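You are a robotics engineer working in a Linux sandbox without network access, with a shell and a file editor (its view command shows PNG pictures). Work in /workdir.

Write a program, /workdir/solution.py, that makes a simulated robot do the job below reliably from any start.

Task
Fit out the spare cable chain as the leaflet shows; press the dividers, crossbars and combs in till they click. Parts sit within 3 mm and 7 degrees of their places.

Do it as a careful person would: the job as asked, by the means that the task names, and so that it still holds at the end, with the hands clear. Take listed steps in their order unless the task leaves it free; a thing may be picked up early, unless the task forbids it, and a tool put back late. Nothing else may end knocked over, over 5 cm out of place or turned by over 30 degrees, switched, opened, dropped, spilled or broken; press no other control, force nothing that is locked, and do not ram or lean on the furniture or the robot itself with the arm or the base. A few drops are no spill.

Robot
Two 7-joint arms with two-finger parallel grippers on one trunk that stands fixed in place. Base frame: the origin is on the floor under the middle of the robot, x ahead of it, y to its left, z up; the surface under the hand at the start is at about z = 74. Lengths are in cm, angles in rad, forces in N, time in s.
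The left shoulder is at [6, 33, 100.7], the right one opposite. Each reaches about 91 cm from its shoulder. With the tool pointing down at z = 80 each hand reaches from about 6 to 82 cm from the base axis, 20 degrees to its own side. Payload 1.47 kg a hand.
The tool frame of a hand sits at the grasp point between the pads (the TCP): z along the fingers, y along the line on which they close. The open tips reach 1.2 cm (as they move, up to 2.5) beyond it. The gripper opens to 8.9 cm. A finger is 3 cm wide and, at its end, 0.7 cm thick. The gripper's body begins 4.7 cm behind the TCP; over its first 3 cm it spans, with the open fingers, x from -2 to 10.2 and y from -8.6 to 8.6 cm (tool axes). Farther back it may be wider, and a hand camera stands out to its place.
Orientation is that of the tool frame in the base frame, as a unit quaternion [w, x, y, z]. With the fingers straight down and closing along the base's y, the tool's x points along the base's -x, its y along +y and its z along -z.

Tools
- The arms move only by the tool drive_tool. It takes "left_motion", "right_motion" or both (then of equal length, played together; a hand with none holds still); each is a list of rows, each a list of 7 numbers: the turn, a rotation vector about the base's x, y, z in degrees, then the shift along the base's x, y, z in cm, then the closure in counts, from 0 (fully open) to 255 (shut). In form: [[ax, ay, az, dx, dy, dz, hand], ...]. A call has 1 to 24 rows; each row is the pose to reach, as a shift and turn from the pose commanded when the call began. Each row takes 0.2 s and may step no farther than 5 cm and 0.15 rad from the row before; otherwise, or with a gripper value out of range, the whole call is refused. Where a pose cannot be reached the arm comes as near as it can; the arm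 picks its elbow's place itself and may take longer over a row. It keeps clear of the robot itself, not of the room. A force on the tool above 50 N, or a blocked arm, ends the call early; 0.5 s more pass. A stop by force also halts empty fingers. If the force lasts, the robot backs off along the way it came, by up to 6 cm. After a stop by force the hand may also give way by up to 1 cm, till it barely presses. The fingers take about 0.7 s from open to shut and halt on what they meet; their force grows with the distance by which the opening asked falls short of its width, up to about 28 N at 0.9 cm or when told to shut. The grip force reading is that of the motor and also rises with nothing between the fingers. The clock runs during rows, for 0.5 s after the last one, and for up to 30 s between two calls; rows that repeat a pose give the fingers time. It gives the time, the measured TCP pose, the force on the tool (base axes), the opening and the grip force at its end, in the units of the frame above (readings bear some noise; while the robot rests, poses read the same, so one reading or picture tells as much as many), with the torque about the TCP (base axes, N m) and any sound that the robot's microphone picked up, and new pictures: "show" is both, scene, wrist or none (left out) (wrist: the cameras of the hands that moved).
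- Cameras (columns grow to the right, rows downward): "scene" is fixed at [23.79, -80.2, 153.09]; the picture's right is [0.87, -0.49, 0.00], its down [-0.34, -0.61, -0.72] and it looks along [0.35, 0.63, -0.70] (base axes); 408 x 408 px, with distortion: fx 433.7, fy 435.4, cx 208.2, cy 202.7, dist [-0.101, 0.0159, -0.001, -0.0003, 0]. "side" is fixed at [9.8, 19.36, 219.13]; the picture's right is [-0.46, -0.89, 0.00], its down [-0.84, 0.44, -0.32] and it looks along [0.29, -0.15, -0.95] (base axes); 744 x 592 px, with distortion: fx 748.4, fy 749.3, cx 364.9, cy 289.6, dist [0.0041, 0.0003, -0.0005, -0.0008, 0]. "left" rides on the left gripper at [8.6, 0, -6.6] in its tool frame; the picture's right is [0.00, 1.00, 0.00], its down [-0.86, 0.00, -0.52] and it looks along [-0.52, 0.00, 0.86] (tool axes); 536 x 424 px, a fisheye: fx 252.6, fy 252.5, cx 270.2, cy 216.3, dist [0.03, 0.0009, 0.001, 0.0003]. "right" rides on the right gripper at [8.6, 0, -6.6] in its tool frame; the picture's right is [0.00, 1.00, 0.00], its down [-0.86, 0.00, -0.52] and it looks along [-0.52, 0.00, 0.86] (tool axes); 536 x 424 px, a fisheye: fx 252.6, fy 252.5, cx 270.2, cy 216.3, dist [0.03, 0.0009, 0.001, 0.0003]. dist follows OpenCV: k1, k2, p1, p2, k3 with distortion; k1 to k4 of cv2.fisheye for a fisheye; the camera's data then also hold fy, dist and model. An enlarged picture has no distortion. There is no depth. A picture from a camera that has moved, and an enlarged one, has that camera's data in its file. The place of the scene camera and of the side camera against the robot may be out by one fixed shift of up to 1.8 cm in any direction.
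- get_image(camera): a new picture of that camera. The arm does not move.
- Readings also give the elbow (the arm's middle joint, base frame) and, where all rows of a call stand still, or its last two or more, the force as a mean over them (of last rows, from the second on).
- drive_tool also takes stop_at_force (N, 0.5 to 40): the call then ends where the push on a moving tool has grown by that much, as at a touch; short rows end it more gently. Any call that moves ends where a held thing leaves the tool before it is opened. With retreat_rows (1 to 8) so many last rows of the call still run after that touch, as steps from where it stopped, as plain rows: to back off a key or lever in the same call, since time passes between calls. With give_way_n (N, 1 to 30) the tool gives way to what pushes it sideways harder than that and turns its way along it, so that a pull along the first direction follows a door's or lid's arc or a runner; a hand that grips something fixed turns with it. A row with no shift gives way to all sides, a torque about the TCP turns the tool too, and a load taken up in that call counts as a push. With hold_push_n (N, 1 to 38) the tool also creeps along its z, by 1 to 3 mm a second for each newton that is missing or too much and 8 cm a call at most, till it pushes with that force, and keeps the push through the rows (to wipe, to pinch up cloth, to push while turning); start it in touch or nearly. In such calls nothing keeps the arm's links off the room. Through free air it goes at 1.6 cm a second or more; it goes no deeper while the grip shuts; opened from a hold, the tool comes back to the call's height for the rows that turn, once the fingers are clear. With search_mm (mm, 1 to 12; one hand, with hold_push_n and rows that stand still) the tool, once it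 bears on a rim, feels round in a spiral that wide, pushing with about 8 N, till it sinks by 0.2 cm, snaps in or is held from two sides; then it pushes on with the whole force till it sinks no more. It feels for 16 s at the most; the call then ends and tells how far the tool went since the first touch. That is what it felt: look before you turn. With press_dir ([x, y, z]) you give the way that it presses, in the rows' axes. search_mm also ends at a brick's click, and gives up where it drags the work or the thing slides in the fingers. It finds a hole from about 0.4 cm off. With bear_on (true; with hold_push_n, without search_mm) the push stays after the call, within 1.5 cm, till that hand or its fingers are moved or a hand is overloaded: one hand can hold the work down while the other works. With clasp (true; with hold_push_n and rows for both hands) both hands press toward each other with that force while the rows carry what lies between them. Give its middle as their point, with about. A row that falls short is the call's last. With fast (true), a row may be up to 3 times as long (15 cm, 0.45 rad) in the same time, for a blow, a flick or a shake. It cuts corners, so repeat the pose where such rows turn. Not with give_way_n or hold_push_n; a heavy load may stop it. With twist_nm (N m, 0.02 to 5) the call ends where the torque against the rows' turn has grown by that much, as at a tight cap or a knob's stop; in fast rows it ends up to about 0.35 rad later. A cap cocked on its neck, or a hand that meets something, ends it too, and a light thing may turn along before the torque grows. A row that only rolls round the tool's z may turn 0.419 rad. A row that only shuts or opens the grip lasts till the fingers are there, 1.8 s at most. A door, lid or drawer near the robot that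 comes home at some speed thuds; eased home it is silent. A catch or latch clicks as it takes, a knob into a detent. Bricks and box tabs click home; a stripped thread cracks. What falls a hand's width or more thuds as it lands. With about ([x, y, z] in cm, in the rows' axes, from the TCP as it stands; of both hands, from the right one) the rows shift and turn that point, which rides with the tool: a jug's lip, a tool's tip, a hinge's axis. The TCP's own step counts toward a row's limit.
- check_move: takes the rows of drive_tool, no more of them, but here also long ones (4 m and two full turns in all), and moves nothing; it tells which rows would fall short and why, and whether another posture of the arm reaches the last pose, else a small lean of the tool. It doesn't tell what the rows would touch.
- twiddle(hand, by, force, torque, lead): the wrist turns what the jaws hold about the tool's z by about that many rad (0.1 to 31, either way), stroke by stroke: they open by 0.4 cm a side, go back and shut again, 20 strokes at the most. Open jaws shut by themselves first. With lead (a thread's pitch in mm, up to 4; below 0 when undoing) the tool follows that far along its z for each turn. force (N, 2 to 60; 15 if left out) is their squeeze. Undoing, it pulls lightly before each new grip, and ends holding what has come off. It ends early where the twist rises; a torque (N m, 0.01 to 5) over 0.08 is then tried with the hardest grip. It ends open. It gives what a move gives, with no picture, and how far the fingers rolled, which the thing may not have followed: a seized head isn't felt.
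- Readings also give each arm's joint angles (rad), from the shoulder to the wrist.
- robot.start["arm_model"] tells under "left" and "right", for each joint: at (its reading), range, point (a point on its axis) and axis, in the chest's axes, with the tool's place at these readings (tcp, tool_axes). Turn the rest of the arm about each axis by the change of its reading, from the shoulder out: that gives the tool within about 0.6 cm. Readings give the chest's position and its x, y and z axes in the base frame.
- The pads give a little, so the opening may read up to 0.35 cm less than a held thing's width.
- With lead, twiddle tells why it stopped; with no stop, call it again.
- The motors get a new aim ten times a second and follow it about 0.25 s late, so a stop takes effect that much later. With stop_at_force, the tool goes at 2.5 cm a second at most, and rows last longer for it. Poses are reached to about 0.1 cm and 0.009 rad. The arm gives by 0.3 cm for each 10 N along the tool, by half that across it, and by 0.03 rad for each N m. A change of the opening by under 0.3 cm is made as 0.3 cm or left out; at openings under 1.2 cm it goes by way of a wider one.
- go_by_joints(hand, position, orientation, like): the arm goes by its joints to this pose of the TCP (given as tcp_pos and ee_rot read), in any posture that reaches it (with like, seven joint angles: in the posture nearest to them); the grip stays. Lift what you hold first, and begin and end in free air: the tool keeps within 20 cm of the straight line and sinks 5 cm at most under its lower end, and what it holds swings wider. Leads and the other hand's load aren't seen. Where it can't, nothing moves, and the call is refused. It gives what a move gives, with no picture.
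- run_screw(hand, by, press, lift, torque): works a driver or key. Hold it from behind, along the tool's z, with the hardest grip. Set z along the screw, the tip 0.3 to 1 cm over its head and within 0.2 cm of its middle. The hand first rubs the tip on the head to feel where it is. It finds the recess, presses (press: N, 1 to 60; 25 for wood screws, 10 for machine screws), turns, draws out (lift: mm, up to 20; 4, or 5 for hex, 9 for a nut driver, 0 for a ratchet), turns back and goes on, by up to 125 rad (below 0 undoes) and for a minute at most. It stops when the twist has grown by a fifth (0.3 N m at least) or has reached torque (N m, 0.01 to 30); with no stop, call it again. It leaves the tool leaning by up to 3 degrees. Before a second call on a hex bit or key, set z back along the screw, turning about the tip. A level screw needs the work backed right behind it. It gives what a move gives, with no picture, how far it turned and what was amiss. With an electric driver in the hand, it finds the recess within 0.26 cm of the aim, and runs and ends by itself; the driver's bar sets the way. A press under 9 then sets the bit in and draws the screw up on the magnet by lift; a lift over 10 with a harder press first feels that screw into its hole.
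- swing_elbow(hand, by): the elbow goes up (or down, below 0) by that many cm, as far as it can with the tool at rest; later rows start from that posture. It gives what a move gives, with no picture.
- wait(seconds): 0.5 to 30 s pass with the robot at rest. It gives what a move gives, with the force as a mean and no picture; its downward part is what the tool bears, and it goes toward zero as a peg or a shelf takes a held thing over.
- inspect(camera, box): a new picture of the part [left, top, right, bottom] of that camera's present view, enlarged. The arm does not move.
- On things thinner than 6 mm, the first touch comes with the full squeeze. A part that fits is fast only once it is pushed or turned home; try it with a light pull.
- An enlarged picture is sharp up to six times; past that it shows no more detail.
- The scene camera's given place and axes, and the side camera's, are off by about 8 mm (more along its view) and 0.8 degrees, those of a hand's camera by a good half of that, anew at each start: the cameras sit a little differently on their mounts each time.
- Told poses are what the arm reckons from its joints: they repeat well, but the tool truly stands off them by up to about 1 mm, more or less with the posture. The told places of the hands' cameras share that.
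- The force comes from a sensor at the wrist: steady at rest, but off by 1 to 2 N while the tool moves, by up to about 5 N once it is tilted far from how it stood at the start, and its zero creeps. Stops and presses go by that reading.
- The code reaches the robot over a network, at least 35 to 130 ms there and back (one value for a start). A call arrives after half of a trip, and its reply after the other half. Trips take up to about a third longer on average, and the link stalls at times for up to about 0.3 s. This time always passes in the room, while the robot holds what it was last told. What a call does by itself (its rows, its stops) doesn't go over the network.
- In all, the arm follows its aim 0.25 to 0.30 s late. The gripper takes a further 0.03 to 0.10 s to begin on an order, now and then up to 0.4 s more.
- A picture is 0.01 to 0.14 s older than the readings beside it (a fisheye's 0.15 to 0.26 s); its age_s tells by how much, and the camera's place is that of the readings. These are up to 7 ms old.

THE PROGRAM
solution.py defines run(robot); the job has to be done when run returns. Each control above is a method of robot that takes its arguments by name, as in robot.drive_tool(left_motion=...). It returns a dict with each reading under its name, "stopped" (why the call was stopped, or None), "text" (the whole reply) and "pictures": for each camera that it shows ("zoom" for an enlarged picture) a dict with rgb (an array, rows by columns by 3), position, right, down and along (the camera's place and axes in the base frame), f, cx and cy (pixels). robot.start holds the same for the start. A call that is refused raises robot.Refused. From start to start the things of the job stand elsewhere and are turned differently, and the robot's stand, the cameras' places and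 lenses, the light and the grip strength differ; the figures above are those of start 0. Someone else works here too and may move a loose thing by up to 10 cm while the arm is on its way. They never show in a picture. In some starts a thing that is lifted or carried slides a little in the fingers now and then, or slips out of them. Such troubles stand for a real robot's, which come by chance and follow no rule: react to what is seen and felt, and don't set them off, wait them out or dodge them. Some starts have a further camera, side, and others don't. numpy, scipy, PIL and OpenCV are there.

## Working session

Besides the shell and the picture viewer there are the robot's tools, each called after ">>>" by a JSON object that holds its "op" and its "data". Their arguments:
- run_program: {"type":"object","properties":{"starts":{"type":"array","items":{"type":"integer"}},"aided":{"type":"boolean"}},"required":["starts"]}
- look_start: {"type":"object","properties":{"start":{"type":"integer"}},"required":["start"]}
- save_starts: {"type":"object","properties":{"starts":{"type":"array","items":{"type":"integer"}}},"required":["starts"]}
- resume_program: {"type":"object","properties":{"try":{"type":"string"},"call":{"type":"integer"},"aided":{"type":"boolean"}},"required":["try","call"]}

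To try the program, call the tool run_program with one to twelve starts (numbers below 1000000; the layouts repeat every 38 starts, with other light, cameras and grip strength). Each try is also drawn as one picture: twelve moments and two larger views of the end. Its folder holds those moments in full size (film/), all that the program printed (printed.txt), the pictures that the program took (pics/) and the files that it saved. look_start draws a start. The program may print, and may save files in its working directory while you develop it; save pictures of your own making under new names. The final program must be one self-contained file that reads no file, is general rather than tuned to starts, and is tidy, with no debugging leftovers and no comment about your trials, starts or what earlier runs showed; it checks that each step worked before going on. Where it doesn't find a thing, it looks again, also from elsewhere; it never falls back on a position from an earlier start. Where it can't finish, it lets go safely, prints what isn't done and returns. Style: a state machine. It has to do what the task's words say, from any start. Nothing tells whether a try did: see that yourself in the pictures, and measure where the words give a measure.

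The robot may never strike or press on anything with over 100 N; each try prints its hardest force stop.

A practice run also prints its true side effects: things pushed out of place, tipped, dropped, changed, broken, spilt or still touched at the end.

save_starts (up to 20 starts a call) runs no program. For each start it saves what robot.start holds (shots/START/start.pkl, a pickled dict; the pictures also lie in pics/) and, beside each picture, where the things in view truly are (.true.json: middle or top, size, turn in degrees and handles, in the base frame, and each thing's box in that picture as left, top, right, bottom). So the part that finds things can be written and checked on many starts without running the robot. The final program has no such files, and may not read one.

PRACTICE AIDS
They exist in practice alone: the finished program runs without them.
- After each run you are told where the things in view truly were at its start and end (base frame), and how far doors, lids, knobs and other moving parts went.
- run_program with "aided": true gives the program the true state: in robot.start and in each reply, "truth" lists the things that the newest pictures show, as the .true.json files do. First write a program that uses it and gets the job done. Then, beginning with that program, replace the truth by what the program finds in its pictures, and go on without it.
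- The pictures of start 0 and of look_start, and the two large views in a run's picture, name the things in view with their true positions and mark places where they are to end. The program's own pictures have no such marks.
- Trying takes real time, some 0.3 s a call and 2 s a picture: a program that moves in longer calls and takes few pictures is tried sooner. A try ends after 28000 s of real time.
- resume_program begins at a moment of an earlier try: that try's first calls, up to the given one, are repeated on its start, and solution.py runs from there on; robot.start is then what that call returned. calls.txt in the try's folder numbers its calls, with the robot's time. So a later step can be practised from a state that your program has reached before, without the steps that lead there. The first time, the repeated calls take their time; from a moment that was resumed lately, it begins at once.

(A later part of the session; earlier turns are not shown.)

```bash
cd /workdir && ls && wc -l src/*.py && cat build.py && cat hooks.py
```

```text
ba.py
build.py
chain13.pkl
chainfit.py
collect.py
dev.py
dv.py
e1.py
e2.py
e3.py
e4.py
ed.py
fing.py
hooks.py
kin0.py
lg.sh
lib0.py
lib1.py
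lib2.py
mksee.py
mont.py
o1.txt
o2.txt
old
pics
pk.py
pv.pkl
rp.py
runs
see
see.out
shots
solution.py
src
start0
t.py
t2.py
t3.py
t4.py
t5.py
t6.py
t8.py
t9.py
tsee.py
tsee2.py
tsee3.py
v
worlds
x.py
x_survey.py
    97 src/a_base.py
   151 src/b_shape.py
   132 src/c_models.py
   356 src/d_view.py
   354 src/e_world.py
   254 src/f_arm.py
   484 src/g_plan.py
   467 src/h_job.py
  2295 total
import glob,sys
src=''.join(open(f).read() for f in sorted(glob.glob('/workdir/src/*.py')))
if len(sys.argv)>1:
    src="import os\nos.environ['OMP_NUM_THREADS']=os.environ['OPENBLAS_NUM_THREADS']='1'\n"+src+''.join('\n\n'+open(f).read() for f in ['/workdir/hooks.py']+[a for a in sys.argv[1:] if a.endswith('.py')])
open('/workdir/solution.py','w').write(src)
compile(src,'solution.py','exec'); print(len(src.split('\n')),'lines')
import pickle,time,sys,traceback,io,builtins
np.set_printoptions(precision=2,suppress=True,linewidth=220)
cv2.setNumThreads(1)
LIVE=not globals().get('OFFLINE')
LOG=open('log.txt','w') if LIVE else sys.stdout
TAPE=open('tape.pkl','wb') if LIVE else None
def log(*a): builtins.print(*a,file=LOG,flush=True)
def print(*a): log('!!',*a); LIVE and builtins.print(*a)
_call=Link.call; NCALL=[0]; NPIC=[0]; TRUTH={}
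def packr(r):
    r=dict(r); r['pictures']={k:{**p,'rgb':cv2.imencode('.png',p['rgb'],[cv2.IMWRITE_PNG_COMPRESSION,1])[1]} for k,p in (r.get('pictures') or {}).items()}; return r
def call(self,tool,**a):
    try: r=_call(self,tool,**a)
    except Setback as e:
        log('#-',tool,'REFUSED',e)
        if LIVE: pickle.dump((NCALL[0],tool,str(e)),TAPE); TAPE.flush()
        raise
    NCALL[0]+=1
    if LIVE: pickle.dump((NCALL[0],tool,packr(r)),TAPE); TAPE.flush()
    h=a.get('hand') or a.get('camera') or ('left' if 'left_motion' in a else 'right' if 'right_motion' in a else None)
    extra=[t for t in r['text'].split('\n') if t and not t.startswith(('left','right','chest','time_s','truth','stopped'))]
    R=self.readings
    if tool=='inspect': NPIC[0]+=1; log('#%d'%NCALL[0],'pic',h,a['box'])
    elif h: log('#%d'%NCALL[0],'%.0f'%R['time_s'],tool[:5],h[0],len(a.get(h+'_motion',[])),{k:v for k,v in a.items() if k not in('hand','position','orientation','like','left_motion','right_motion')} or '',R[h+'_tcp_pos'],'F',R[h+'_force'],'w',R[h+'_width'],R[h+'_grip_force'],(r['stopped'] or '')[:200],*extra)
    elif extra: log('#%d'%NCALL[0],tool,*extra)
    return r
Link.call=call
NAMES={'divider':'chain divider','shelf':'chain shelf','crossbar':'chain crossbar','comb':'tie comb','leaflet':'cable chain leaflet'}
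def truth_of(kind,p):
    c=[(np.linalg.norm(np.array(u['centre'])-p),i,u) for i,u in enumerate(JOB[0].link.readings.get('truth') or []) if u['name']==NAMES.get(kind.name,kind.name)] if JOB else []
    if not c: return ''
    u=min(c)[2]; return 'truth-d %s tilt %s'%(np.array(u['centre'])-p,u.get('tilt'))
JOB=[]
def pp(T): return '%s r%s'%(T[:3,3],np.degrees(untwist(T)[:3]).round(1))
def dd(A,B): return 'd%s r%s'%((B-A)[:3,3],np.degrees(untwist(B@inverse(A))[:3]).round(1))
def wrap(cls,name,after):
    f=getattr(cls,name)
    def g(*a,**k):
        t0=time.process_time(); two=bool(after.__kwdefaults__); pre=after(None,*a) if two else None
        r=f(*a,**k); m=after(r,*a,pre=pre) if two else after(r,*a)
        log('   ',name,m,'(%.1fs)'%(time.process_time()-t0)); return r
    g.__name__=name; setattr(cls,name,g)
LASTFIT=[None]; _fe=fit_edges; FITS=[]
def fit_edges(shapes,T,views,*a):
    r=_fe(shapes,T,views,*a); LASTFIT[0]=r; r.views=views; r.shapes=shapes; return r
def keep(name,r):
    if not LIVE and r is not None: FITS.append((NCALL[0],name,r))
def _see(r,self,view,hold,c): keep('see',r); return '%.2f n%d %s hold %s'%(r.score,r.count,dd(hold,r.T),r.T[:3,3])+' '+(truth_of(JOB[0].thing.kind,(JOB[0].arm.T@r.T)[:3,3]) if JOB else '')
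wrap(Pinch,'see',_see)
def _ver(r,self,thing,T,*a): keep('verify',r); return r and '%.2f n%d %s %s'%(r.score,r.count,dd(T,r.T),truth_of(thing.kind,r.T[:3,3]))
wrap(World,'verify',_ver)
def _rel(r,self,thing,*a,pre=None):
    if pre is None: return [thing.T.copy()]
    return '%s %.2f %s at %s tilt %.0f %s'%(r,getattr(thing,'score',0),dd(pre[0],thing.T),thing.place,angle(thing.T[:3,2],Z),truth_of(thing.kind,thing.place))
wrap(World,'relocate',_rel)
def _rc(r,self,views,place,*a,pre=None):
    if pre is None: return [self.chain.copy()]
    keep('chain',LASTFIT[0]); return '%s %.2f n%d moved %s now %s'%(r,LASTFIT[0].score,LASTFIT[0].count,apply(self.chain@inverse(pre[0]),place)-place,pp(self.chain))
wrap(World,'refit_chain',_rc)
wrap(World,'update',lambda r,self,v:(None if self.chain is None else pp(self.chain),len(self.things),' | '.join('%s %s %.2f'%(t.kind.name[:5],t.place.round(1),getattr(t,'score',0)) for t in self.things if t.seat is None) if len(v)>4 else ''))
wrap(Planner,'pick',lambda p,self:p and '%s %s pinch%d cost %.1f gap %.1f tilt %.0f bite %.2f'%(p.arm.hand,p.sequel,PINCHES[self.kind].index(p.pinch),p.cost,p.opening-p.pinch.width,angle((self.thing.T@p.grasp)[:3,2],-Z),p.pinch.rate(p.grasp[None])[0][0]))
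wrap(Planner,'nudge',lambda d,self:d and ('cost %.1f'%d[0],d[1].hand,(d[3]-d[2])[:2,3].round(1),'tilt %.0f'%angle(d[2][:3,2],-Z),'moves',(d[5]-self.thing.T)[:2,3].round(1),'turn %.0f'%gap(d[5],self.thing.T)[1]))
def _consts():
    C={k:v for k,v in globals().items() if isinstance(v,(Shape,Kind)) or k=='MOUNT'}
    C.update({f'{k.name}{i}':p for k,ps in PINCHES.items() for i,p in enumerate(ps)}); C.update({k.name:k for k in FIXTURES})
    C.update({k:v for k,v in globals().items() if isinstance(v,type) and v.__module__==Job.__module__})
    return C
class _P(pickle.Pickler):
    def persistent_id(s,o): return 'ROBOT' if o is s.robot else s.ids.get(id(o))
    def reducer_override(s,o):
        if isinstance(o,View): return View,(o.rgb,o.f,o.centre,o.T,[],o.white)
        return NotImplemented
class _U(pickle.Unpickler):
    def persistent_load(s,k): return s.robot if k=='ROBOT' else s.C[k]
def save_state(job):
    os.makedirs('st',exist_ok=True); d=dict(job.__dict__); d['state']=job.state.__name__; pics=job.link.readings.pop('pictures',None)
    with open('st/%04d_%s.pkl'%(NCALL[0],d['state']),'wb') as f:
        p=_P(f); p.robot=job.link.robot; p.ids={id(v):k for k,v in _consts().items()}; p.dump((d,NCALL[0],RANDOM.bit_generator.state))
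def load_state(path,robot):
    u=_U(open(path,'rb')); u.robot=robot; u.C=_consts(); d,NCALL[0],RANDOM.bit_generator.state=u.load()
    job=Job.__new__(Job); job.__dict__.update(d); job.state=getattr(job,d['state']); JOB[:]=[job]; return job
def _state(name):
    f=getattr(Job,name)
    def g(self):
        if LIVE: save_state(self)
        log('==',name,self.thing.kind.name if self.thing else '','call',NCALL[0],'cpu %.0f'%time.process_time(),'setbacks',self.setbacks)
        if STOP and STOP(self,name) or (LIVE and NCALL[0]>CAP): log('STOPPED'); return None
        return f(self)
    g.__name__=name; setattr(Job,name,g)
STOP=None; CAP=1700; RESUME=None
def hook_states():
    for n in 'calibrate survey choose locate decide pick nudge revisit put_down measure hand_over lay carry align insert press let_go push check recover review finish clear'.split():
        if hasattr(Job,n): _state(n)
def run(robot):
    hook_states()
    job=load_state(RESUME,robot) if RESUME else Job(robot); JOB[:]=[job]
    try: job.run()
    except Exception: log(traceback.format_exc()); raise
    finally: log('END cpu %.0f calls %d pics %d clicks %d'%(time.process_time(),NCALL[0],NPIC[0],job.link.clicks))
```

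```bash
cd /workdir && cat src/g_plan.py
```

```text
# ---------------------------------------------------------------------------
# Planning grasps. A grasp is the pose of the tool in the part's frame.
# ---------------------------------------------------------------------------
SAFE = TABLE + 15   # the height at which the tool may swing about
HOVER = 9.0         # how far before a grasp the hand stops to look


class Pinch:
    """A way to close the jaws on a part: along one of its axes, between low and high, with the
    pads on the patches (boxes that are flat across that axis), in contact over at least that spread."""

    def __init__(self, shape, axis, low, high, patches_, step, cost=0.0, spread=0.25):
        self.shape, self.axis, self.step, self.cost, self.spread = shape, np.eye(3)[axis], step, cost, spread
        self.width, self.middle = high - low, (low + high) / 2
        grids = [np.meshgrid(*[np.linspace(a, b, int((b - a) / 0.16) + 1 + (b > a)) for a, b in zip(p.min(0), p.max(0))])
                 for p in patches_]
        self.contacts = np.vstack([np.stack(grid, -1).reshape(-1, 3) for grid in grids]) + self.middle * self.axis
        skin = shape.skin(0.3)
        self.juts = skin[np.abs(skin[:, axis] - self.middle) > self.width / 2 + 0.02]

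    def rate(self, grasps):
        """How deep the pads bite, how widely the contact is spread, and the cost of that."""
        x, _, z = np.moveaxis(apply(inverse(grasps).astype(np.float32), self.contacts), 2, 0)
        depth = tip_of(self.width) - 0.12 - z
        covered = (np.abs(x) < 1.35) & (depth > 0) & (depth < 3.7)
        count = np.maximum(covered.sum(1), 1)
        bite = (depth * covered).max(1)
        spread = np.sqrt(sum((covered * (v - ((v * covered).sum(1) / count)[:, None]) ** 2).sum(1) for v in (x, z)) / count)
        shallow = 0.4 / (np.minimum(bite, 1.2) + 0.01) + 12 * np.maximum(0.42 - bite, 0)
        return bite, spread, self.cost + 0.5 / (spread + 0.01) + shallow

    def see(self, view, hold, colour):
        """The pose of the part between the pads, from a view that is given in the tool's frame. It is
        taken to sit near hold unless another pose fits clearly better, above all along the line of sight."""
        axis = hold[:3, :3] @ self.axis
        upright = turn(np.cross(axis, Y * np.sign(axis[1])), angle(axis, Y * np.sign(axis[1])))
        hold = pose(upright[:3, :3] @ hold[:3, :3], hold[:3, 3])
        hold = shift(0, -apply(hold, self.middle * self.axis)[1], 0) @ hold
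        free = np.r_[self.axis, 1 - self.axis] * ([0.1] * 3 + [0.2] * 3)
        play = 0.004 + 0.04 * np.r_[0, 0, 0, self.axis]
        small = view.reduced(min(1.0, 35 / view.scale(hold[:3, 3])))
        tint, fine = small.tint(colour), view.tint(colour)
        sight = unit(hold[:3, 3] - view.eye)
        fits = []
        for spread in (0.0, 1.0, 4.0):
            guesses = [shift(0, 0, sag) @ hold for sag in (0, 0.2, 0.4)]
            if spread:
                guesses = search(self.shape, scatter(hold, spread * free, 2500), [small], free + play, [tint], 120, 6, 0.6)
            for guess in guesses:
                fit = fit_edges(self.shape, guess, [view], np.geomspace(0.15, 0.03, 5),
                                belief(guess, play + free * (0.4 if spread else 0.12)), 0.008)
                fit.score = 0.8 * fit.score + 0.2 * colour_merit(self.shape, fit.T, view, fine)
                fits.append(fit)
            if max(fit.score for fit in fits) > 0.8 - 0.2 * spread:
                break
        poses = np.array([fit.T for fit in fits])
        length, degrees = gap(hold, poses)
        doubts = np.minimum(0.16 * length + 0.008 * degrees + 0.35 * np.abs((poses - hold)[:, :3, 3] @ sight), 0.3)
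        return fits[np.argmax([fit.score for fit in fits] - doubts)]

    @cached_property
    def grasps(self):
        """All usable grasps of this kind, with their bites, spreads and costs."""
        found = []
        for R in turn(self.axis, np.arange(0, 360, 15.0)) @ frame(np.roll(self.axis, 1), self.axis):
            x, _, z = (self.contacts @ R[:3, :3]).T
            places = []
            for offset in self.step * np.arange(np.ceil((x.min() - 1) / self.step), (x.max() + 1) / self.step):
                top = z[np.abs(x - offset) < 1.35].min(initial=99)
                places += [(offset, self.middle, top + depth - tip_of(self.width))
                           for depth in (0.26, 0.36, 0.5, 0.62, 0.75, 0.9, 1.05, 1.25, 1.6, 1.95, 2.3, 2.7)]
            grasps = R @ pose(pos=places)
            bite, spread, cost = self.rate(grasps)
            jx, _, jz = np.moveaxis(apply(inverse(grasps), self.juts), 2, 0)
            good = ~((np.abs(jx) < 1.75) & (jz < tip_of(self.width) + 0.15)).any(1) & (bite > 0.12) & (spread > self.spread)
            good &= apply(inverse(grasps), self.shape.corners)[..., 2].min(1) > -4.2
            found += [(grasps[good] @ flip, bite[good], spread[good], cost[good]) for flip in (np.eye(4), HALF_TURN)]
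        return [np.concatenate(column) for column in zip(*found)]


def both_ends(make):
    return [make(1), make(-1)]


PINCHES = {
    DIVIDERS: [Pinch(DIVIDER, 0, -1.3, 1.3, [box(0, 0.4, (-1.2, 2.2)), box(0, 1.2, (-1.6, -1.3))], 0.3),
               Pinch(DIVIDER, 1, -0.2, 0.2, [box(2.6, 0, (-1.3, 0.4)),
                                             *both_ends(lambda s: box((s * 0.7, s * 1.3), 0, (0.5, 2.2)))], 0.3),
               Pinch(DIVIDER, 1, -0.6, 0.6, [box(2.6, 0, (-1.6, -1.3))], 0.3, 0.5),
               Pinch(DIVIDER, 2, -2.2, 2.2, both_ends(lambda s: box((s * 0.4, s * 0.9), 0.4, 0)), 0.25, 0.3, 0.18)],
    SHELVES: [Pinch(SHELF, 0, -1.2, 1.2, [box(0, 3.0, 0.4)], 0.4),
              Pinch(SHELF, 1, -2.6, 2.6, [box(1.0, 0, 0.4)], 0.3),
              Pinch(SHELF, 2, -0.2, 0.2, [box(2.4, 3.0, 0)], 0.6, 0.5)],
    CROSSBARS: [Pinch(CROSSBAR, 0, -1.1, 1.1, [box(0, 11.6, (0, 0.7))], 0.7),
                Pinch(CROSSBAR, 2, 0, 0.7, [box(2.2, 8.4, 0)], 1.0, 0.5)],
    COMBS: [Pinch(COMB, 0, -0.6, 0.6, [box(0, 8.8, (-1.3, -0.1)),
                                       *[box(0, (y - 0.1, y + 0.1), (0.1, 1.9)) for y in 1.3 * np.arange(-3, 4)]], 0.45),
            Pinch(COMB, 2, -1.9, 1.9, [box(0.88, 6.0, 0)], 0.35),
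            Pinch(COMB, 2, -1.3, 1.9, both_ends(lambda s: box(1.2, (s * 3.5, s * 4.3), 0)), 0.2, 1.5, 0.3)],
}
SEATS = {
    DIVIDERS: [shift(x, y, 2.75) @ turn(Z, 90) for y in (PITCH, -PITCH) for x in (DIVIDER_X, -DIVIDER_X)],
    SHELVES: [shift(0, y, 3.35) @ turn(Z, 90) for y in (PITCH, -PITCH)],
    CROSSBARS: [shift(0, k * PITCH, 5.1) @ turn(Z, 90) for k in range(-2, 3)],
    COMBS: [shift(0, y, 2.45) @ turn(Z, 90) for y in (COMB_Y, -COMB_Y)],
}
# The pinch by which a part is set in, and the most lean, the most offset and the least bite for that.
SETTING = {DIVIDERS: (1, 32, 0.5, 1.6), SHELVES: (1, 32, 0.5, 0.75), CROSSBARS: (0, 32, 1.6, 0.4), COMBS: (0, 32, 1.1, 1.4)}


def setting_cost(kind, pinch, grasps, bite, cost, slack=1.0):
    """What it costs to set a part in with these grasps; infinite where it won't do."""
    which, lean, offset, least = SETTING[kind]
    tips = grasps[:, :3, 3] + (tip_of(pinch.width) - bite[:, None] / 2) * grasps[:, :3, 2]
    off = np.linalg.norm(tips[:, :2], axis=1)
    leaning = np.min([angle(grasps[:, :3, 2], -T[2, :3]) for T in kind.shape.alike], axis=0)
    good = (pinch is PINCHES[kind][which]) & (leaning < lean * slack) & (off < offset * slack) & (bite > least / slack)
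    return np.where(good, cost + 0.06 * leaning + 0.8 * off, np.inf)


SHUT_TIPS = faces_of(box(3.0, 1.4, (tip_of(0) - 4, tip_of(0))))


@lru_cache(maxsize=64)
def probes(opening):
    """Points on the gripper in groups, each with the margins (sideways, down) that it needs."""
    fine, coarse, tip = fingers(opening).skin(0.35), fingers(opening).skin(0.6), tip_of(opening)
    corners = fingers(opening).corners
    return [(corners[corners[:, 2] > tip - 0.45], 0.15, 0.02), (PALM.corners, 1.2, 0.6),
            (fine[fine[:, 2] > tip - 2.0], 0.15, 0.02), (coarse[coarse[:, 2] <= tip - 2.0], 0.3, 0.1),
            (PALM.skin(1.6), 1.2, 0.6)]


def fits_in(relief, poses, opening, room=0.0):
    """At which of the poses the gripper keeps clear of the relief, with that much room to spare sideways."""
    free = np.ones(len(poses), bool)
    for points, sideways, down in probes(round(opening, 1)):
        left = np.flatnonzero(free)
        for k in range(0, len(left), 500):
            some = left[k:k + 500]
            free[some] = relief.clearance(apply(poses[some], points), sideways + room).min(1) > down
    return free


def back(T, length):
    return T @ shift(0, 0, -length)


def raised(T, height):
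    return shift(0, 0, height) @ T


def above(arm, T, height=SAFE):
    """The poses at that height above T, drawn in a little where the arm is stretched."""
    T = np.array(T)
    inward = unit((arm.joints.shoulder - T[..., :3, 3]) * [1, 1, 0])
    T[..., 2, 3] = np.maximum(T[..., 2, 3], height)
    T[..., :3, 3] += inward * np.clip(arm.joints.stretch(T) - arm.joints.SPAN + 3, 0, 5)[..., None]
    return T


def hands_apart(giver, giver_width, taker, taker_width):
    """The least distance between two grippers while one takes over from the other."""
    least = np.inf
    for a, wide_a, b, wide_b in ((giver, giver_width, taker, taker_width), (taker, taker_width, giver, giver_width)):
        for opening, lengths in ((wide_b, (0,)), (wide_b + 1.0, (0, 1.5, 4))):
            points = np.vstack([group[0] for group in probes(round(opening, 1))[2:]])
            for length in lengths:
                local = apply(inverse(a) @ back(b, length), points)
                local = local[np.linalg.norm(local, axis=1) < 20]
                least = min(least, fingers(round(wide_a, 1)).distance(local).min(), PALM.distance(local).min() - 0.5)
    return least


class Pick:
    def __init__(self, arm, pinch, grasp, opening, q, cost, sequel):
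        self.arm, self.pinch, self.grasp, self.opening, self.q = arm, pinch, grasp, opening, q
        self.cost, self.sequel = cost, sequel


class Planner:
    """Plans for one part, in the world as it stands. seats: the places that are open to it."""

    def __init__(self, world, arms, thing, seats):
        self.world, self.arms, self.thing, self.kind, self.seats = world, arms, thing, thing.kind, seats
        self.relief = world.relief(thing)

    def other(self, arm):
        return self.arms[self.arms.index(arm) - 1]

    @staticmethod
    def cheapest(arm, paths, costs, batch=20, batches=4):
        """Of the paths that the arm can follow, the (index, cost, first joint angles) of the cheapest."""
        stretch = arm.joints.stretch(paths).max(1)
        guess = costs + np.where(stretch < arm.joints.SPAN, 0.1 * np.maximum(stretch - arm.joints.SPAN + 4, 0) ** 2, np.inf)
        order = np.argsort(guess)[:np.isfinite(guess).sum()]
        first = np.unique(np.round(paths[order, 0, :3, :2].reshape(-1, 6) * 6), True, axis=0)[1]
        order = order[np.sort(first)]
        found = []
        for k in range(0, min(len(order), batch * batches), batch):
            some = order[k:k + batch]
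            q, strain = arm.joints.postures(paths[some])
            found += [(j, costs[j] + s, angles) for j, s, angles in zip(some, strain, q) if np.isfinite(s)]
            if found:
                break
        return sorted(found, key=lambda entry: entry[1])

    def settings(self, arm, pinch, grasps, costs, room=0.0):
        """For each grasp the least cost of setting the part in with it, and the seat's pose for that."""
        best, seats = np.full(len(grasps), np.inf), np.zeros((len(grasps), 4, 4))
        usable = np.flatnonzero(np.isfinite(costs))
        for rank, seat in enumerate(self.seats if len(usable) else ()):
            for T in seat @ self.kind.shape.alike:
                tools = self.world.chain @ T @ grasps[usable]
                free = (tools[:, 2, 2] < -0.5) & (arm.joints.stretch(tools) < arm.joints.SPAN)
                for opening in (pinch.width, pinch.width + 0.6):
                    free[free] = fits_in(self.relief, tools[free], opening, room)
                if not free.any():
                    continue
                tools = tools[free]
                _, first, group = np.unique(np.round(tools[:, :3, :2].reshape(-1, 6) * 20), True, True, axis=0)
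                paths = np.stack([above(arm, tools[first]), tools[first]], 1)
                total = costs[usable[free]] + arm.joints.postures(paths)[1][group.ravel()] + 0.02 * rank
                better = usable[free][total < best[usable[free]]]
                best[better], seats[better] = total[total < best[usable[free]]], T
            if np.isfinite(best).any() and self.kind is DIVIDERS and best.min() < 2:
                break
        return best, seats

    @lru_cache(maxsize=2)
    def takings(self, arm):
        """The pinch, and a choice of grasps with their costs, by which the arm could set the part in."""
        pinch = PINCHES[self.kind][SETTING[self.kind][0]]
        grasps, bite, _, cost = pinch.grasps
        costs, _ = self.settings(arm, pinch, grasps, setting_cost(self.kind, pinch, grasps, bite, cost))
        order = np.argsort(costs)[:np.isfinite(costs).sum()]
        return pinch, grasps[order], costs[order]

    def passings(self, arm, pinch, grasps):
        """For each grasp the cost of passing the part on to the other arm, as far as a quick test tells,
        for each of the other's takings."""
        theirs, takings, costs = self.takings(self.other(arm))
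        corners = fingers(round(pinch.width + 0.5, 1)).corners
        corners = np.vstack([corners[corners[:, 2] > tip_of(pinch.width) - 5], PALM.corners[16:32]])
        table = np.full((len(grasps), min(len(takings), 30)), np.inf)
        chosen = evenly(len(takings), 30) if len(takings) > 60 else np.arange(table.shape[1])
        for column, k in enumerate(chosen):
            open_angle = np.flatnonzero(grasps[:, :3, 2] @ takings[k, :3, 2] < 0.4)
            points = apply(inverse(takings[k]) @ grasps[open_angle], corners).reshape(-1, 3).astype(np.float32)
            distance = fingers(round(theirs.width + 0.5, 1)).distance(points).reshape(-1, len(corners)).min(1)
            table[open_angle, column] = np.where(distance > 0.25, costs[k] + 2 * np.maximum(0.6 - distance, 0), np.inf)
        return table, takings[chosen]

    def meeting(self, arm, grasp, taking):
        """Where the part changes hands: its pose, and the joint angles of giver and taker."""
        taker = self.other(arm)
        across = unit(grasp[:3, 2] - taking[:3, 2]) * -arm.side
        between = grasp[:3, 2] + taking[:3, 2]
        between = between if np.linalg.norm(between) > 0.2 else -(grasp[:3, 0] + 0.5 * taking[:3, 0])
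        own = frame(between - (between @ across) * across, across)
        turns = turn(Y, np.array([180, 160, 140, 120, 200, 100, 70, 40, 0, -40, -80, -120])) @ inverse(own)
        parts = np.concatenate([shift(x, 0, SAFE + 3) @ turns for x in (44, 52)])
        giving = np.stack([parts @ grasp, back(parts @ grasp, 7)], 1)
        taken = np.stack([back(parts @ taking, 7), parts @ taking], 1)
        (q_giver, strain_giver), (q_taker, strain_taker) = arm.joints.postures(giving), taker.joints.postures(taken)
        costs = strain_giver + strain_taker
        for tools in (*giving.transpose(1, 0, 2, 3), *taken.transpose(1, 0, 2, 3)):
            costs[~fits_in(self.relief, raised(tools, -2.5), 5.0, 1.0)] = np.inf
        k = costs.argmin()
        return (parts[k], q_giver[k], q_taker[k]) if np.isfinite(costs[k]) else None

    def passing(self, arm, pinch, grasp, least=0.3):
        """How the other arm takes the part over: (cost, its pinch, its grasp, the meeting), or None."""
        theirs = self.takings(self.other(arm))[0]
        table, takings = self.passings(arm, pinch, grasp[None])
        for k in np.argsort(table[0])[:min(8, np.isfinite(table).sum())]:
            if hands_apart(grasp, pinch.width, takings[k], theirs.width) > least:
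                meeting = self.meeting(arm, grasp, takings[k])
                if meeting:
                    return table[0, k], theirs, takings[k], meeting
        return None

    def free_grasps(self, arm, pinch):
        """The grasps that the arm may get at where the part lies, with their openings and costs."""
        grasps, bite, _, cost = pinch.grasps
        tools = self.thing.T @ grasps
        chosen = np.flatnonzero((tools[:, 2, 2] < -0.3) & (arm.joints.stretch(tools) < arm.joints.SPAN))
        for length, opening in ((0, pinch.width + 0.5), (0, pinch.width), (1.5, pinch.width + 0.5), (4, pinch.width + 0.5)):
            chosen = chosen[fits_in(self.relief, back(tools[chosen], length), opening)]
        tools = tools[chosen]
        easy = fits_in(self.relief, tools, pinch.width + 0.8, 0.15)
        roomy = easy & fits_in(self.relief, tools, pinch.width + 1.3, 0.45)
        extra = 0.02 * angle(tools[:, :3, 2], -Z) + 1.0 * ~easy + 0.6 * ~roomy
        for miss in self.thing.misses:
            length, degrees = gap(miss, tools)
            extra += 2.5 * np.exp(-(length / 1.5) ** 2 - (degrees / 30) ** 2)
        return grasps[chosen], bite[chosen], cost[chosen], extra, pinch.width + 0.5 + 0.3 * easy + 0.5 * roomy

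    def picks(self, arm, pinch):
        """The arm's best pick with that pinch for each sequel: set in, pass on, lay aside."""
        grasps, bite, firmness, extra, openings = self.free_grasps(arm, pinch)
        if not len(grasps):
            return
        tools = self.thing.T @ grasps
        paths = np.stack([above(arm, back(tools, HOVER)), back(tools, HOVER), tools,
                          above(arm, raised(tools, 7))], 1)
        sequels = {"set": lambda: self.settings(arm, pinch, grasps,
                                                setting_cost(self.kind, pinch, grasps, bite, 0 * firmness))[0],
                   "pass": lambda: 1.5 + self.passings(arm, pinch, grasps)[0].min(1, initial=np.inf),
                   "lay": lambda: 7.0 + 0.3 * np.linalg.norm(tools[:, :3, 3] - self.thing.place, axis=1)}
        for sequel, further in sequels.items():
            if sequel != "lay" and not self.seats:
                continue
            for k, cost, q in self.cheapest(arm, paths, firmness + extra + further())[:6]:
                if sequel != "pass" or self.passing(arm, pinch, grasps[k], 0.4):
                    yield Pick(arm, pinch, grasps[k], openings[k], q, cost, sequel)
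                    if sequel == "set" and cost < 4:
                        return
                    break

    def pick(self):
        found = [pick for arm in self.arms for pinch in PINCHES[self.kind] for pick in self.picks(arm, pinch)]
        return min(found, key=lambda pick: pick.cost, default=None)

    def laying(self, arm, grasp):
        """Where the arm lays the part aside: the part's pose there and the joint angles above it, or None."""
        shape = self.kind.shape
        spots = np.array([[x, y, TABLE] for x in np.arange(34, 72, 2.0) for y in np.arange(-44, 45, 2.0)])
        ring = turn(Z, np.arange(0, 360, 10.0))[:, :3, 0]
        crowding = sum((self.relief.clearance(spots[:, None] + ring * r, 0.75) < -0.2).any(1) * weight
                       for r, weight in ((0, 99), (1.4, 99), (2.8, 99), (shape.radius - 1, 99), (shape.radius + 0.4, 99),
                                         (shape.radius + 1.8, 5), (shape.radius + 3.2, 2), (shape.radius + 4.6, 1)))
        costs = crowding + 0.06 * np.linalg.norm((spots - [40, 0, TABLE]) * [1, 1.3, 0], axis=1)
        for rests in (self.kind.rests, [self.thing.T * np.pad(np.ones((3, 3)), (0, 1)) + np.diag([0, 0, 0, 1])]):
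            turns = turn(Z, np.arange(0, 360, 30.0))[:, None, None] @ np.array(rests)[:, None] @ shape.alike
            odds = np.broadcast_to(np.arange(len(rests))[:, None] * 3.0, turns.shape[:3]).ravel()
            turns = turns.reshape(-1, 4, 4)
            for k in np.argsort(costs)[:min(12, (costs < 99).sum()):3]:
                parts = self.relief.settled(shape, shift(spots[k]) @ turns)
                drop = np.full(len(parts), np.inf)
                for height in (1.2, 0.8, 0.5, 0.25, 0.1, 0.03):
                    drop[fits_in(self.relief, raised(parts, height) @ grasp, arm.pinch.width)
                         & fits_in(self.relief, raised(parts, height) @ grasp, arm.pinch.width + 1.0)] = height
                parts[:, 2, 3] += np.minimum(drop, 2)
                tools = parts @ grasp
                paths = np.stack([above(arm, tools), tools, back(tools, 4)], 1)
                for j, _, q in self.cheapest(arm, paths, odds + 5 * drop + 0.02 * angle(tools[:, :3, 2], -Z))[:1]:
                    return parts[j], q
        return None

    def lookout(self, arm, point, points, distance=26.0):
        """Two poses side by side from which the arm's camera sees the points well, with the joint angles
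        and the cost; or None."""
        sights = np.concatenate([[np.eye(4)]] + [turn(Z, np.arange(0, 360, 45.0)) @ turn(Y, lean) for lean in (18, 35, 50)])
        bodies = self.world.bodies(self.thing, point, 12)
        hidden = [np.any([shape.hides(apply(inverse(T), point + distance * sight[:3, 2]), apply(inverse(T), points), 0.3)
                          for shape, T in bodies] + [np.zeros(len(points), bool)], axis=0).mean() for sight in sights]
        cameras = (shift(point) @ sights @ shift(0, 0, distance))[:, None] @ turn(Z, np.arange(0, 360, 45.0)) @ DOWN
        tools = (cameras @ turn(X, -17) @ inverse(arm.mount)).reshape(-1, 4, 4)
        paths = np.stack([tools @ shift(0, s, 0) for s in (-4.5, 4.5)], 1)
        paths[..., 2, 3] += np.maximum(SAFE - 1 - paths[..., 2, 3].min(1, keepdims=True), 0)
        costs = np.repeat(8 * np.array(hidden) + 0.03 * angle(sights[:, :3, 2], Z), 8) + 0.01 * angle(tools[:, :3, 2], -Z)
        for side in paths.transpose(1, 0, 2, 3):
            costs[~fits_in(self.relief, raised(side, -2), OPEN, 1.0)] = np.inf
        for k, cost, q in self.cheapest(arm, paths, costs)[:1]:
            return paths[k], q, cost
        return None

    def pushing(self):
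        """How to press on top of the part: the arm, the tool's pose and the joint angles above it; or None."""
        top = self.thing.place + Z * self.kind.shape.corners[:, 2].max()
        tools = back(pose(pos=top) @ turn(Z, np.arange(0, 360, 90.0)) @ DOWN, tip_of(0))
        costs = np.where(fits_in(self.relief, raised(tools, -0.2), 0), np.abs(tools[:, 0, 0]), np.inf)
        found = [(cost, arm, tools[k], q) for arm in self.arms
                 for k, cost, q in self.cheapest(arm, np.stack([above(arm, back(tools, HOVER)), tools], 1), costs)]
        return min(found, key=lambda entry: entry[0])[1:] if found else None

    def shoves(self, arm):
        """Poses of the arm's shut finger tips close beside the part, the ways in which they would shove it, and costs."""
        shape, T = self.kind.shape, self.thing.T
        points = apply(T, shape.skin(shape.radius / 6))
        level = np.percentile(points[:, 2] - self.relief.clearance(points), 90) + 0.12
        outward = unit((self.thing.place - arm.joints.shoulder) * [1, 1, 0])
        along = frame(Z, outward)
        leans = [turn(X, -np.array([0, 20, 35, 50, 62]))] + [turn(Z, way) @ turn(X, [-22]) @ turn(Z, -way) for way in (72, 144, 216, 288)]
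        turns = (along @ np.concatenate(leans)[:, None] @ turn(Z, np.arange(0, 360, 45.0)) @ DOWN).reshape(-1, 4, 4)
        turns[:, :3, 3] = -turns[:, :3, 2] * tip_of(0)
        turns[:, 2, 3] += level - apply(turns, probes(0)[0][0])[..., 2].min(1)
        lines = np.concatenate([shift(*self.thing.place[:2], 0) @ turn(Z, np.arange(0, 360, 30.0)) @ shift(-12, aside, 0)
                                for aside in np.linspace(-1.2, 1.2, 7) * shape.radius])
        tools = (pose(pos=lines[:, :3, 3])[:, None] @ turns).reshape(-1, 4, 4)
        ways = np.repeat(lines[:, :3, 0], len(turns), 0)
        outside = apply(inverse(tools), points).astype(np.float32) @ SHUT_TIPS[:, :3].T + SHUT_TIPS[:, 3]
        rate = ways[:, None] @ tools[:, :3, :3] @ SHUT_TIPS[:, :3].T + 1e-6
        enter, leave = np.where(rate > 0, outside / rate, 0).max(2), np.where(rate < 0, outside / rate, 99).min(2)
        free = np.where(enter < leave, enter, 99).min(1)
        tools[:, :3, 3] += ways * (free - 0.5)[:, None]
        chosen = np.flatnonzero((free < 99) & (arm.joints.stretch(tools) < arm.joints.SPAN - 0.5))
        whole = self.world.relief()
        for length in (0, 1.5, 4):
            chosen = chosen[fits_in(whole, back(tools[chosen], length), 0)]
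        return tools[chosen], ways[chosen], 0.02 * angle(tools[chosen, :3, 2], -Z) + ~fits_in(whole, tools[chosen], 0, 0.15)

    def shoved(self, tools, ways, step=0.25):
        """Slide the part in thought. Yields, for several lengths, the shoves that get so far and its poses then."""
        shape = self.kind.shape
        skin = shape.skin(shape.radius / 6)
        start = apply(self.thing.T, skin)
        sunk, inertia = np.minimum(self.relief.clearance(start), 0), start[:, :2].var(0).sum()
        alive, T = np.arange(len(tools)), np.tile(self.thing.T, (len(tools), 1, 1))
        for length in np.arange(0.5 + step, 12.1, step):
            tips, rows = pose(pos=ways[alive] * length) @ tools[alive], np.arange(len(alive))
            normals = tips[:, :3, :3] @ SHUT_TIPS[:, :3].T
            level = np.linalg.norm(normals[:, :2], axis=1) + 1e-6
            for again in (False, True):
                points = apply(T, skin)
                depths = -(apply(inverse(tips), points) @ SHUT_TIPS[:, :3].T + SHUT_TIPS[:, 3]) / level[:, None]
                point = depths.min(2).argmax(1)
                face = depths[rows, point].argmin(1)
                depth, normal = depths[rows, point, face], unit(normals[rows, :, face] * [1, 1, 0])
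                if not again:
                    good = (depth > 0) & (level[rows, face] > 0.75)
                middle = apply(T, shape.middle[None])[:, 0]
                force, lever = normal + 0.6 * ways[alive], points[rows, point] - middle
                spin = np.cross(lever, force) * Z / inertia
                size = np.maximum(depth, 0) / np.maximum(((force + np.cross(spin, lever)) * normal).sum(1), 0.3)
                T = pose(pos=middle) @ twist(np.c_[spin, force] * size[:, None]) @ pose(pos=-middle) @ T
            good &= (self.relief.clearance(apply(T, skin)) - sunk < -0.25).sum(1) < 2
            if length % 1 == 0:
                good[good] = fits_in(self.relief, tips[good], 0)
            alive, T = alive[good], T[good]
            if not len(alive):
                return
            if length in (1, 2, 3, 4, 6, 8, 10, 12):
                yield length, alive, T

    def ease(self, ends):
        """The cost of picking the part up, were it slid to these poses."""
        shape, start = self.kind.shape, self.thing.T
        lowest = apply(start, shape.corners)[:, 2].min()
        ends = ends.copy()
        ends[:, 2, 3] = np.minimum(self.relief.settled(shape, ends)[:, 2, 3], start[2, 3])
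        best = 25 + 0.3 * np.min([np.linalg.norm(ends[:, :3, 3] - arm.joints.shoulder, axis=1) for arm in self.arms], 0)
        best -= self.relief.clearance(apply(ends, shape.skin(1.0)), 2.4).clip(None, 0).mean(1)
        for pinch in PINCHES[self.kind]:
            grasps, bite, _, cost = pinch.grasps
            tools = start @ grasps
            chosen = np.flatnonzero((bite > 0.45) & (tools[:, 2, 2] < -0.4))
            chosen = chosen[fits_in(Relief([], lowest), tools[chosen], pinch.width + 0.5)]
            chosen = chosen[np.argsort(cost[chosen])]
            chosen = chosen[np.sort(np.unique(np.round(tools[chosen, :3].reshape(-1, 12) * np.tile([3, 3, 3, 0.6], 3)), True, axis=0)[1])]
            for k in chosen[:60]:
                tools = ends @ grasps[k]
                stretch = np.min([arm.joints.stretch(tools) for arm in self.arms], 0) - Kinematics.SPAN
                total = cost[k] + 0.02 * angle(tools[0, :3, 2], -Z) + np.maximum(stretch + 3, 0) + 99 * (stretch > -0.5)
                for opening, room, more in ((0.6, 0, 2.0), (1.3, 0.45, 0.0)):
                    better = total + more < best
                    better[better] = fits_in(self.relief, tools[better], pinch.width + opening, room)
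                    best[better] = total[better] + more
        return best

    def nudge(self):
        """A way to shove the part to where it can be picked up: its cost, the arm, the tool's first and last
        pose, the joint angles above them and the part's last pose; or None."""
        options = []
        for arm in self.arms:
            tools, ways, costs = self.shoves(arm)
            chosen = RANDOM.permutation(len(tools))[:900]
            for length, alive, ends in self.shoved(tools[chosen], ways[chosen]) if len(tools) else ():
                options += [(arm, tools[k], shift(length * ways[k]) @ tools[k], end, costs[k] + 0.2 * length)
                            for k, end in zip(chosen[alive], ends)]
        if not options:
            return None
        arms, first, last, ends, costs = map(np.array, zip(*options))
        _, some, group = np.unique(np.round(np.c_[ends[:, :2, 3] / 0.8, 5 * ends[:, :2, :3].reshape(-1, 6)]), True, True, axis=0)
        costs = costs + self.ease(ends[some])[group.ravel()] + 0.5 * self.thing.setbacks * RANDOM.random(len(costs))
        found = []
        for arm in self.arms:
            paths = np.stack([above(arm, back(first, HOVER)), back(first, HOVER), first, last, back(last, 5)], 1)
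            found += [(cost, arm, first[k], last[k], q, ends[k])
                      for k, cost, q in self.cheapest(arm, paths, np.where(arms == arm, costs, np.inf))[:1]]
        return min(found, key=lambda entry: entry[0], default=None)
```

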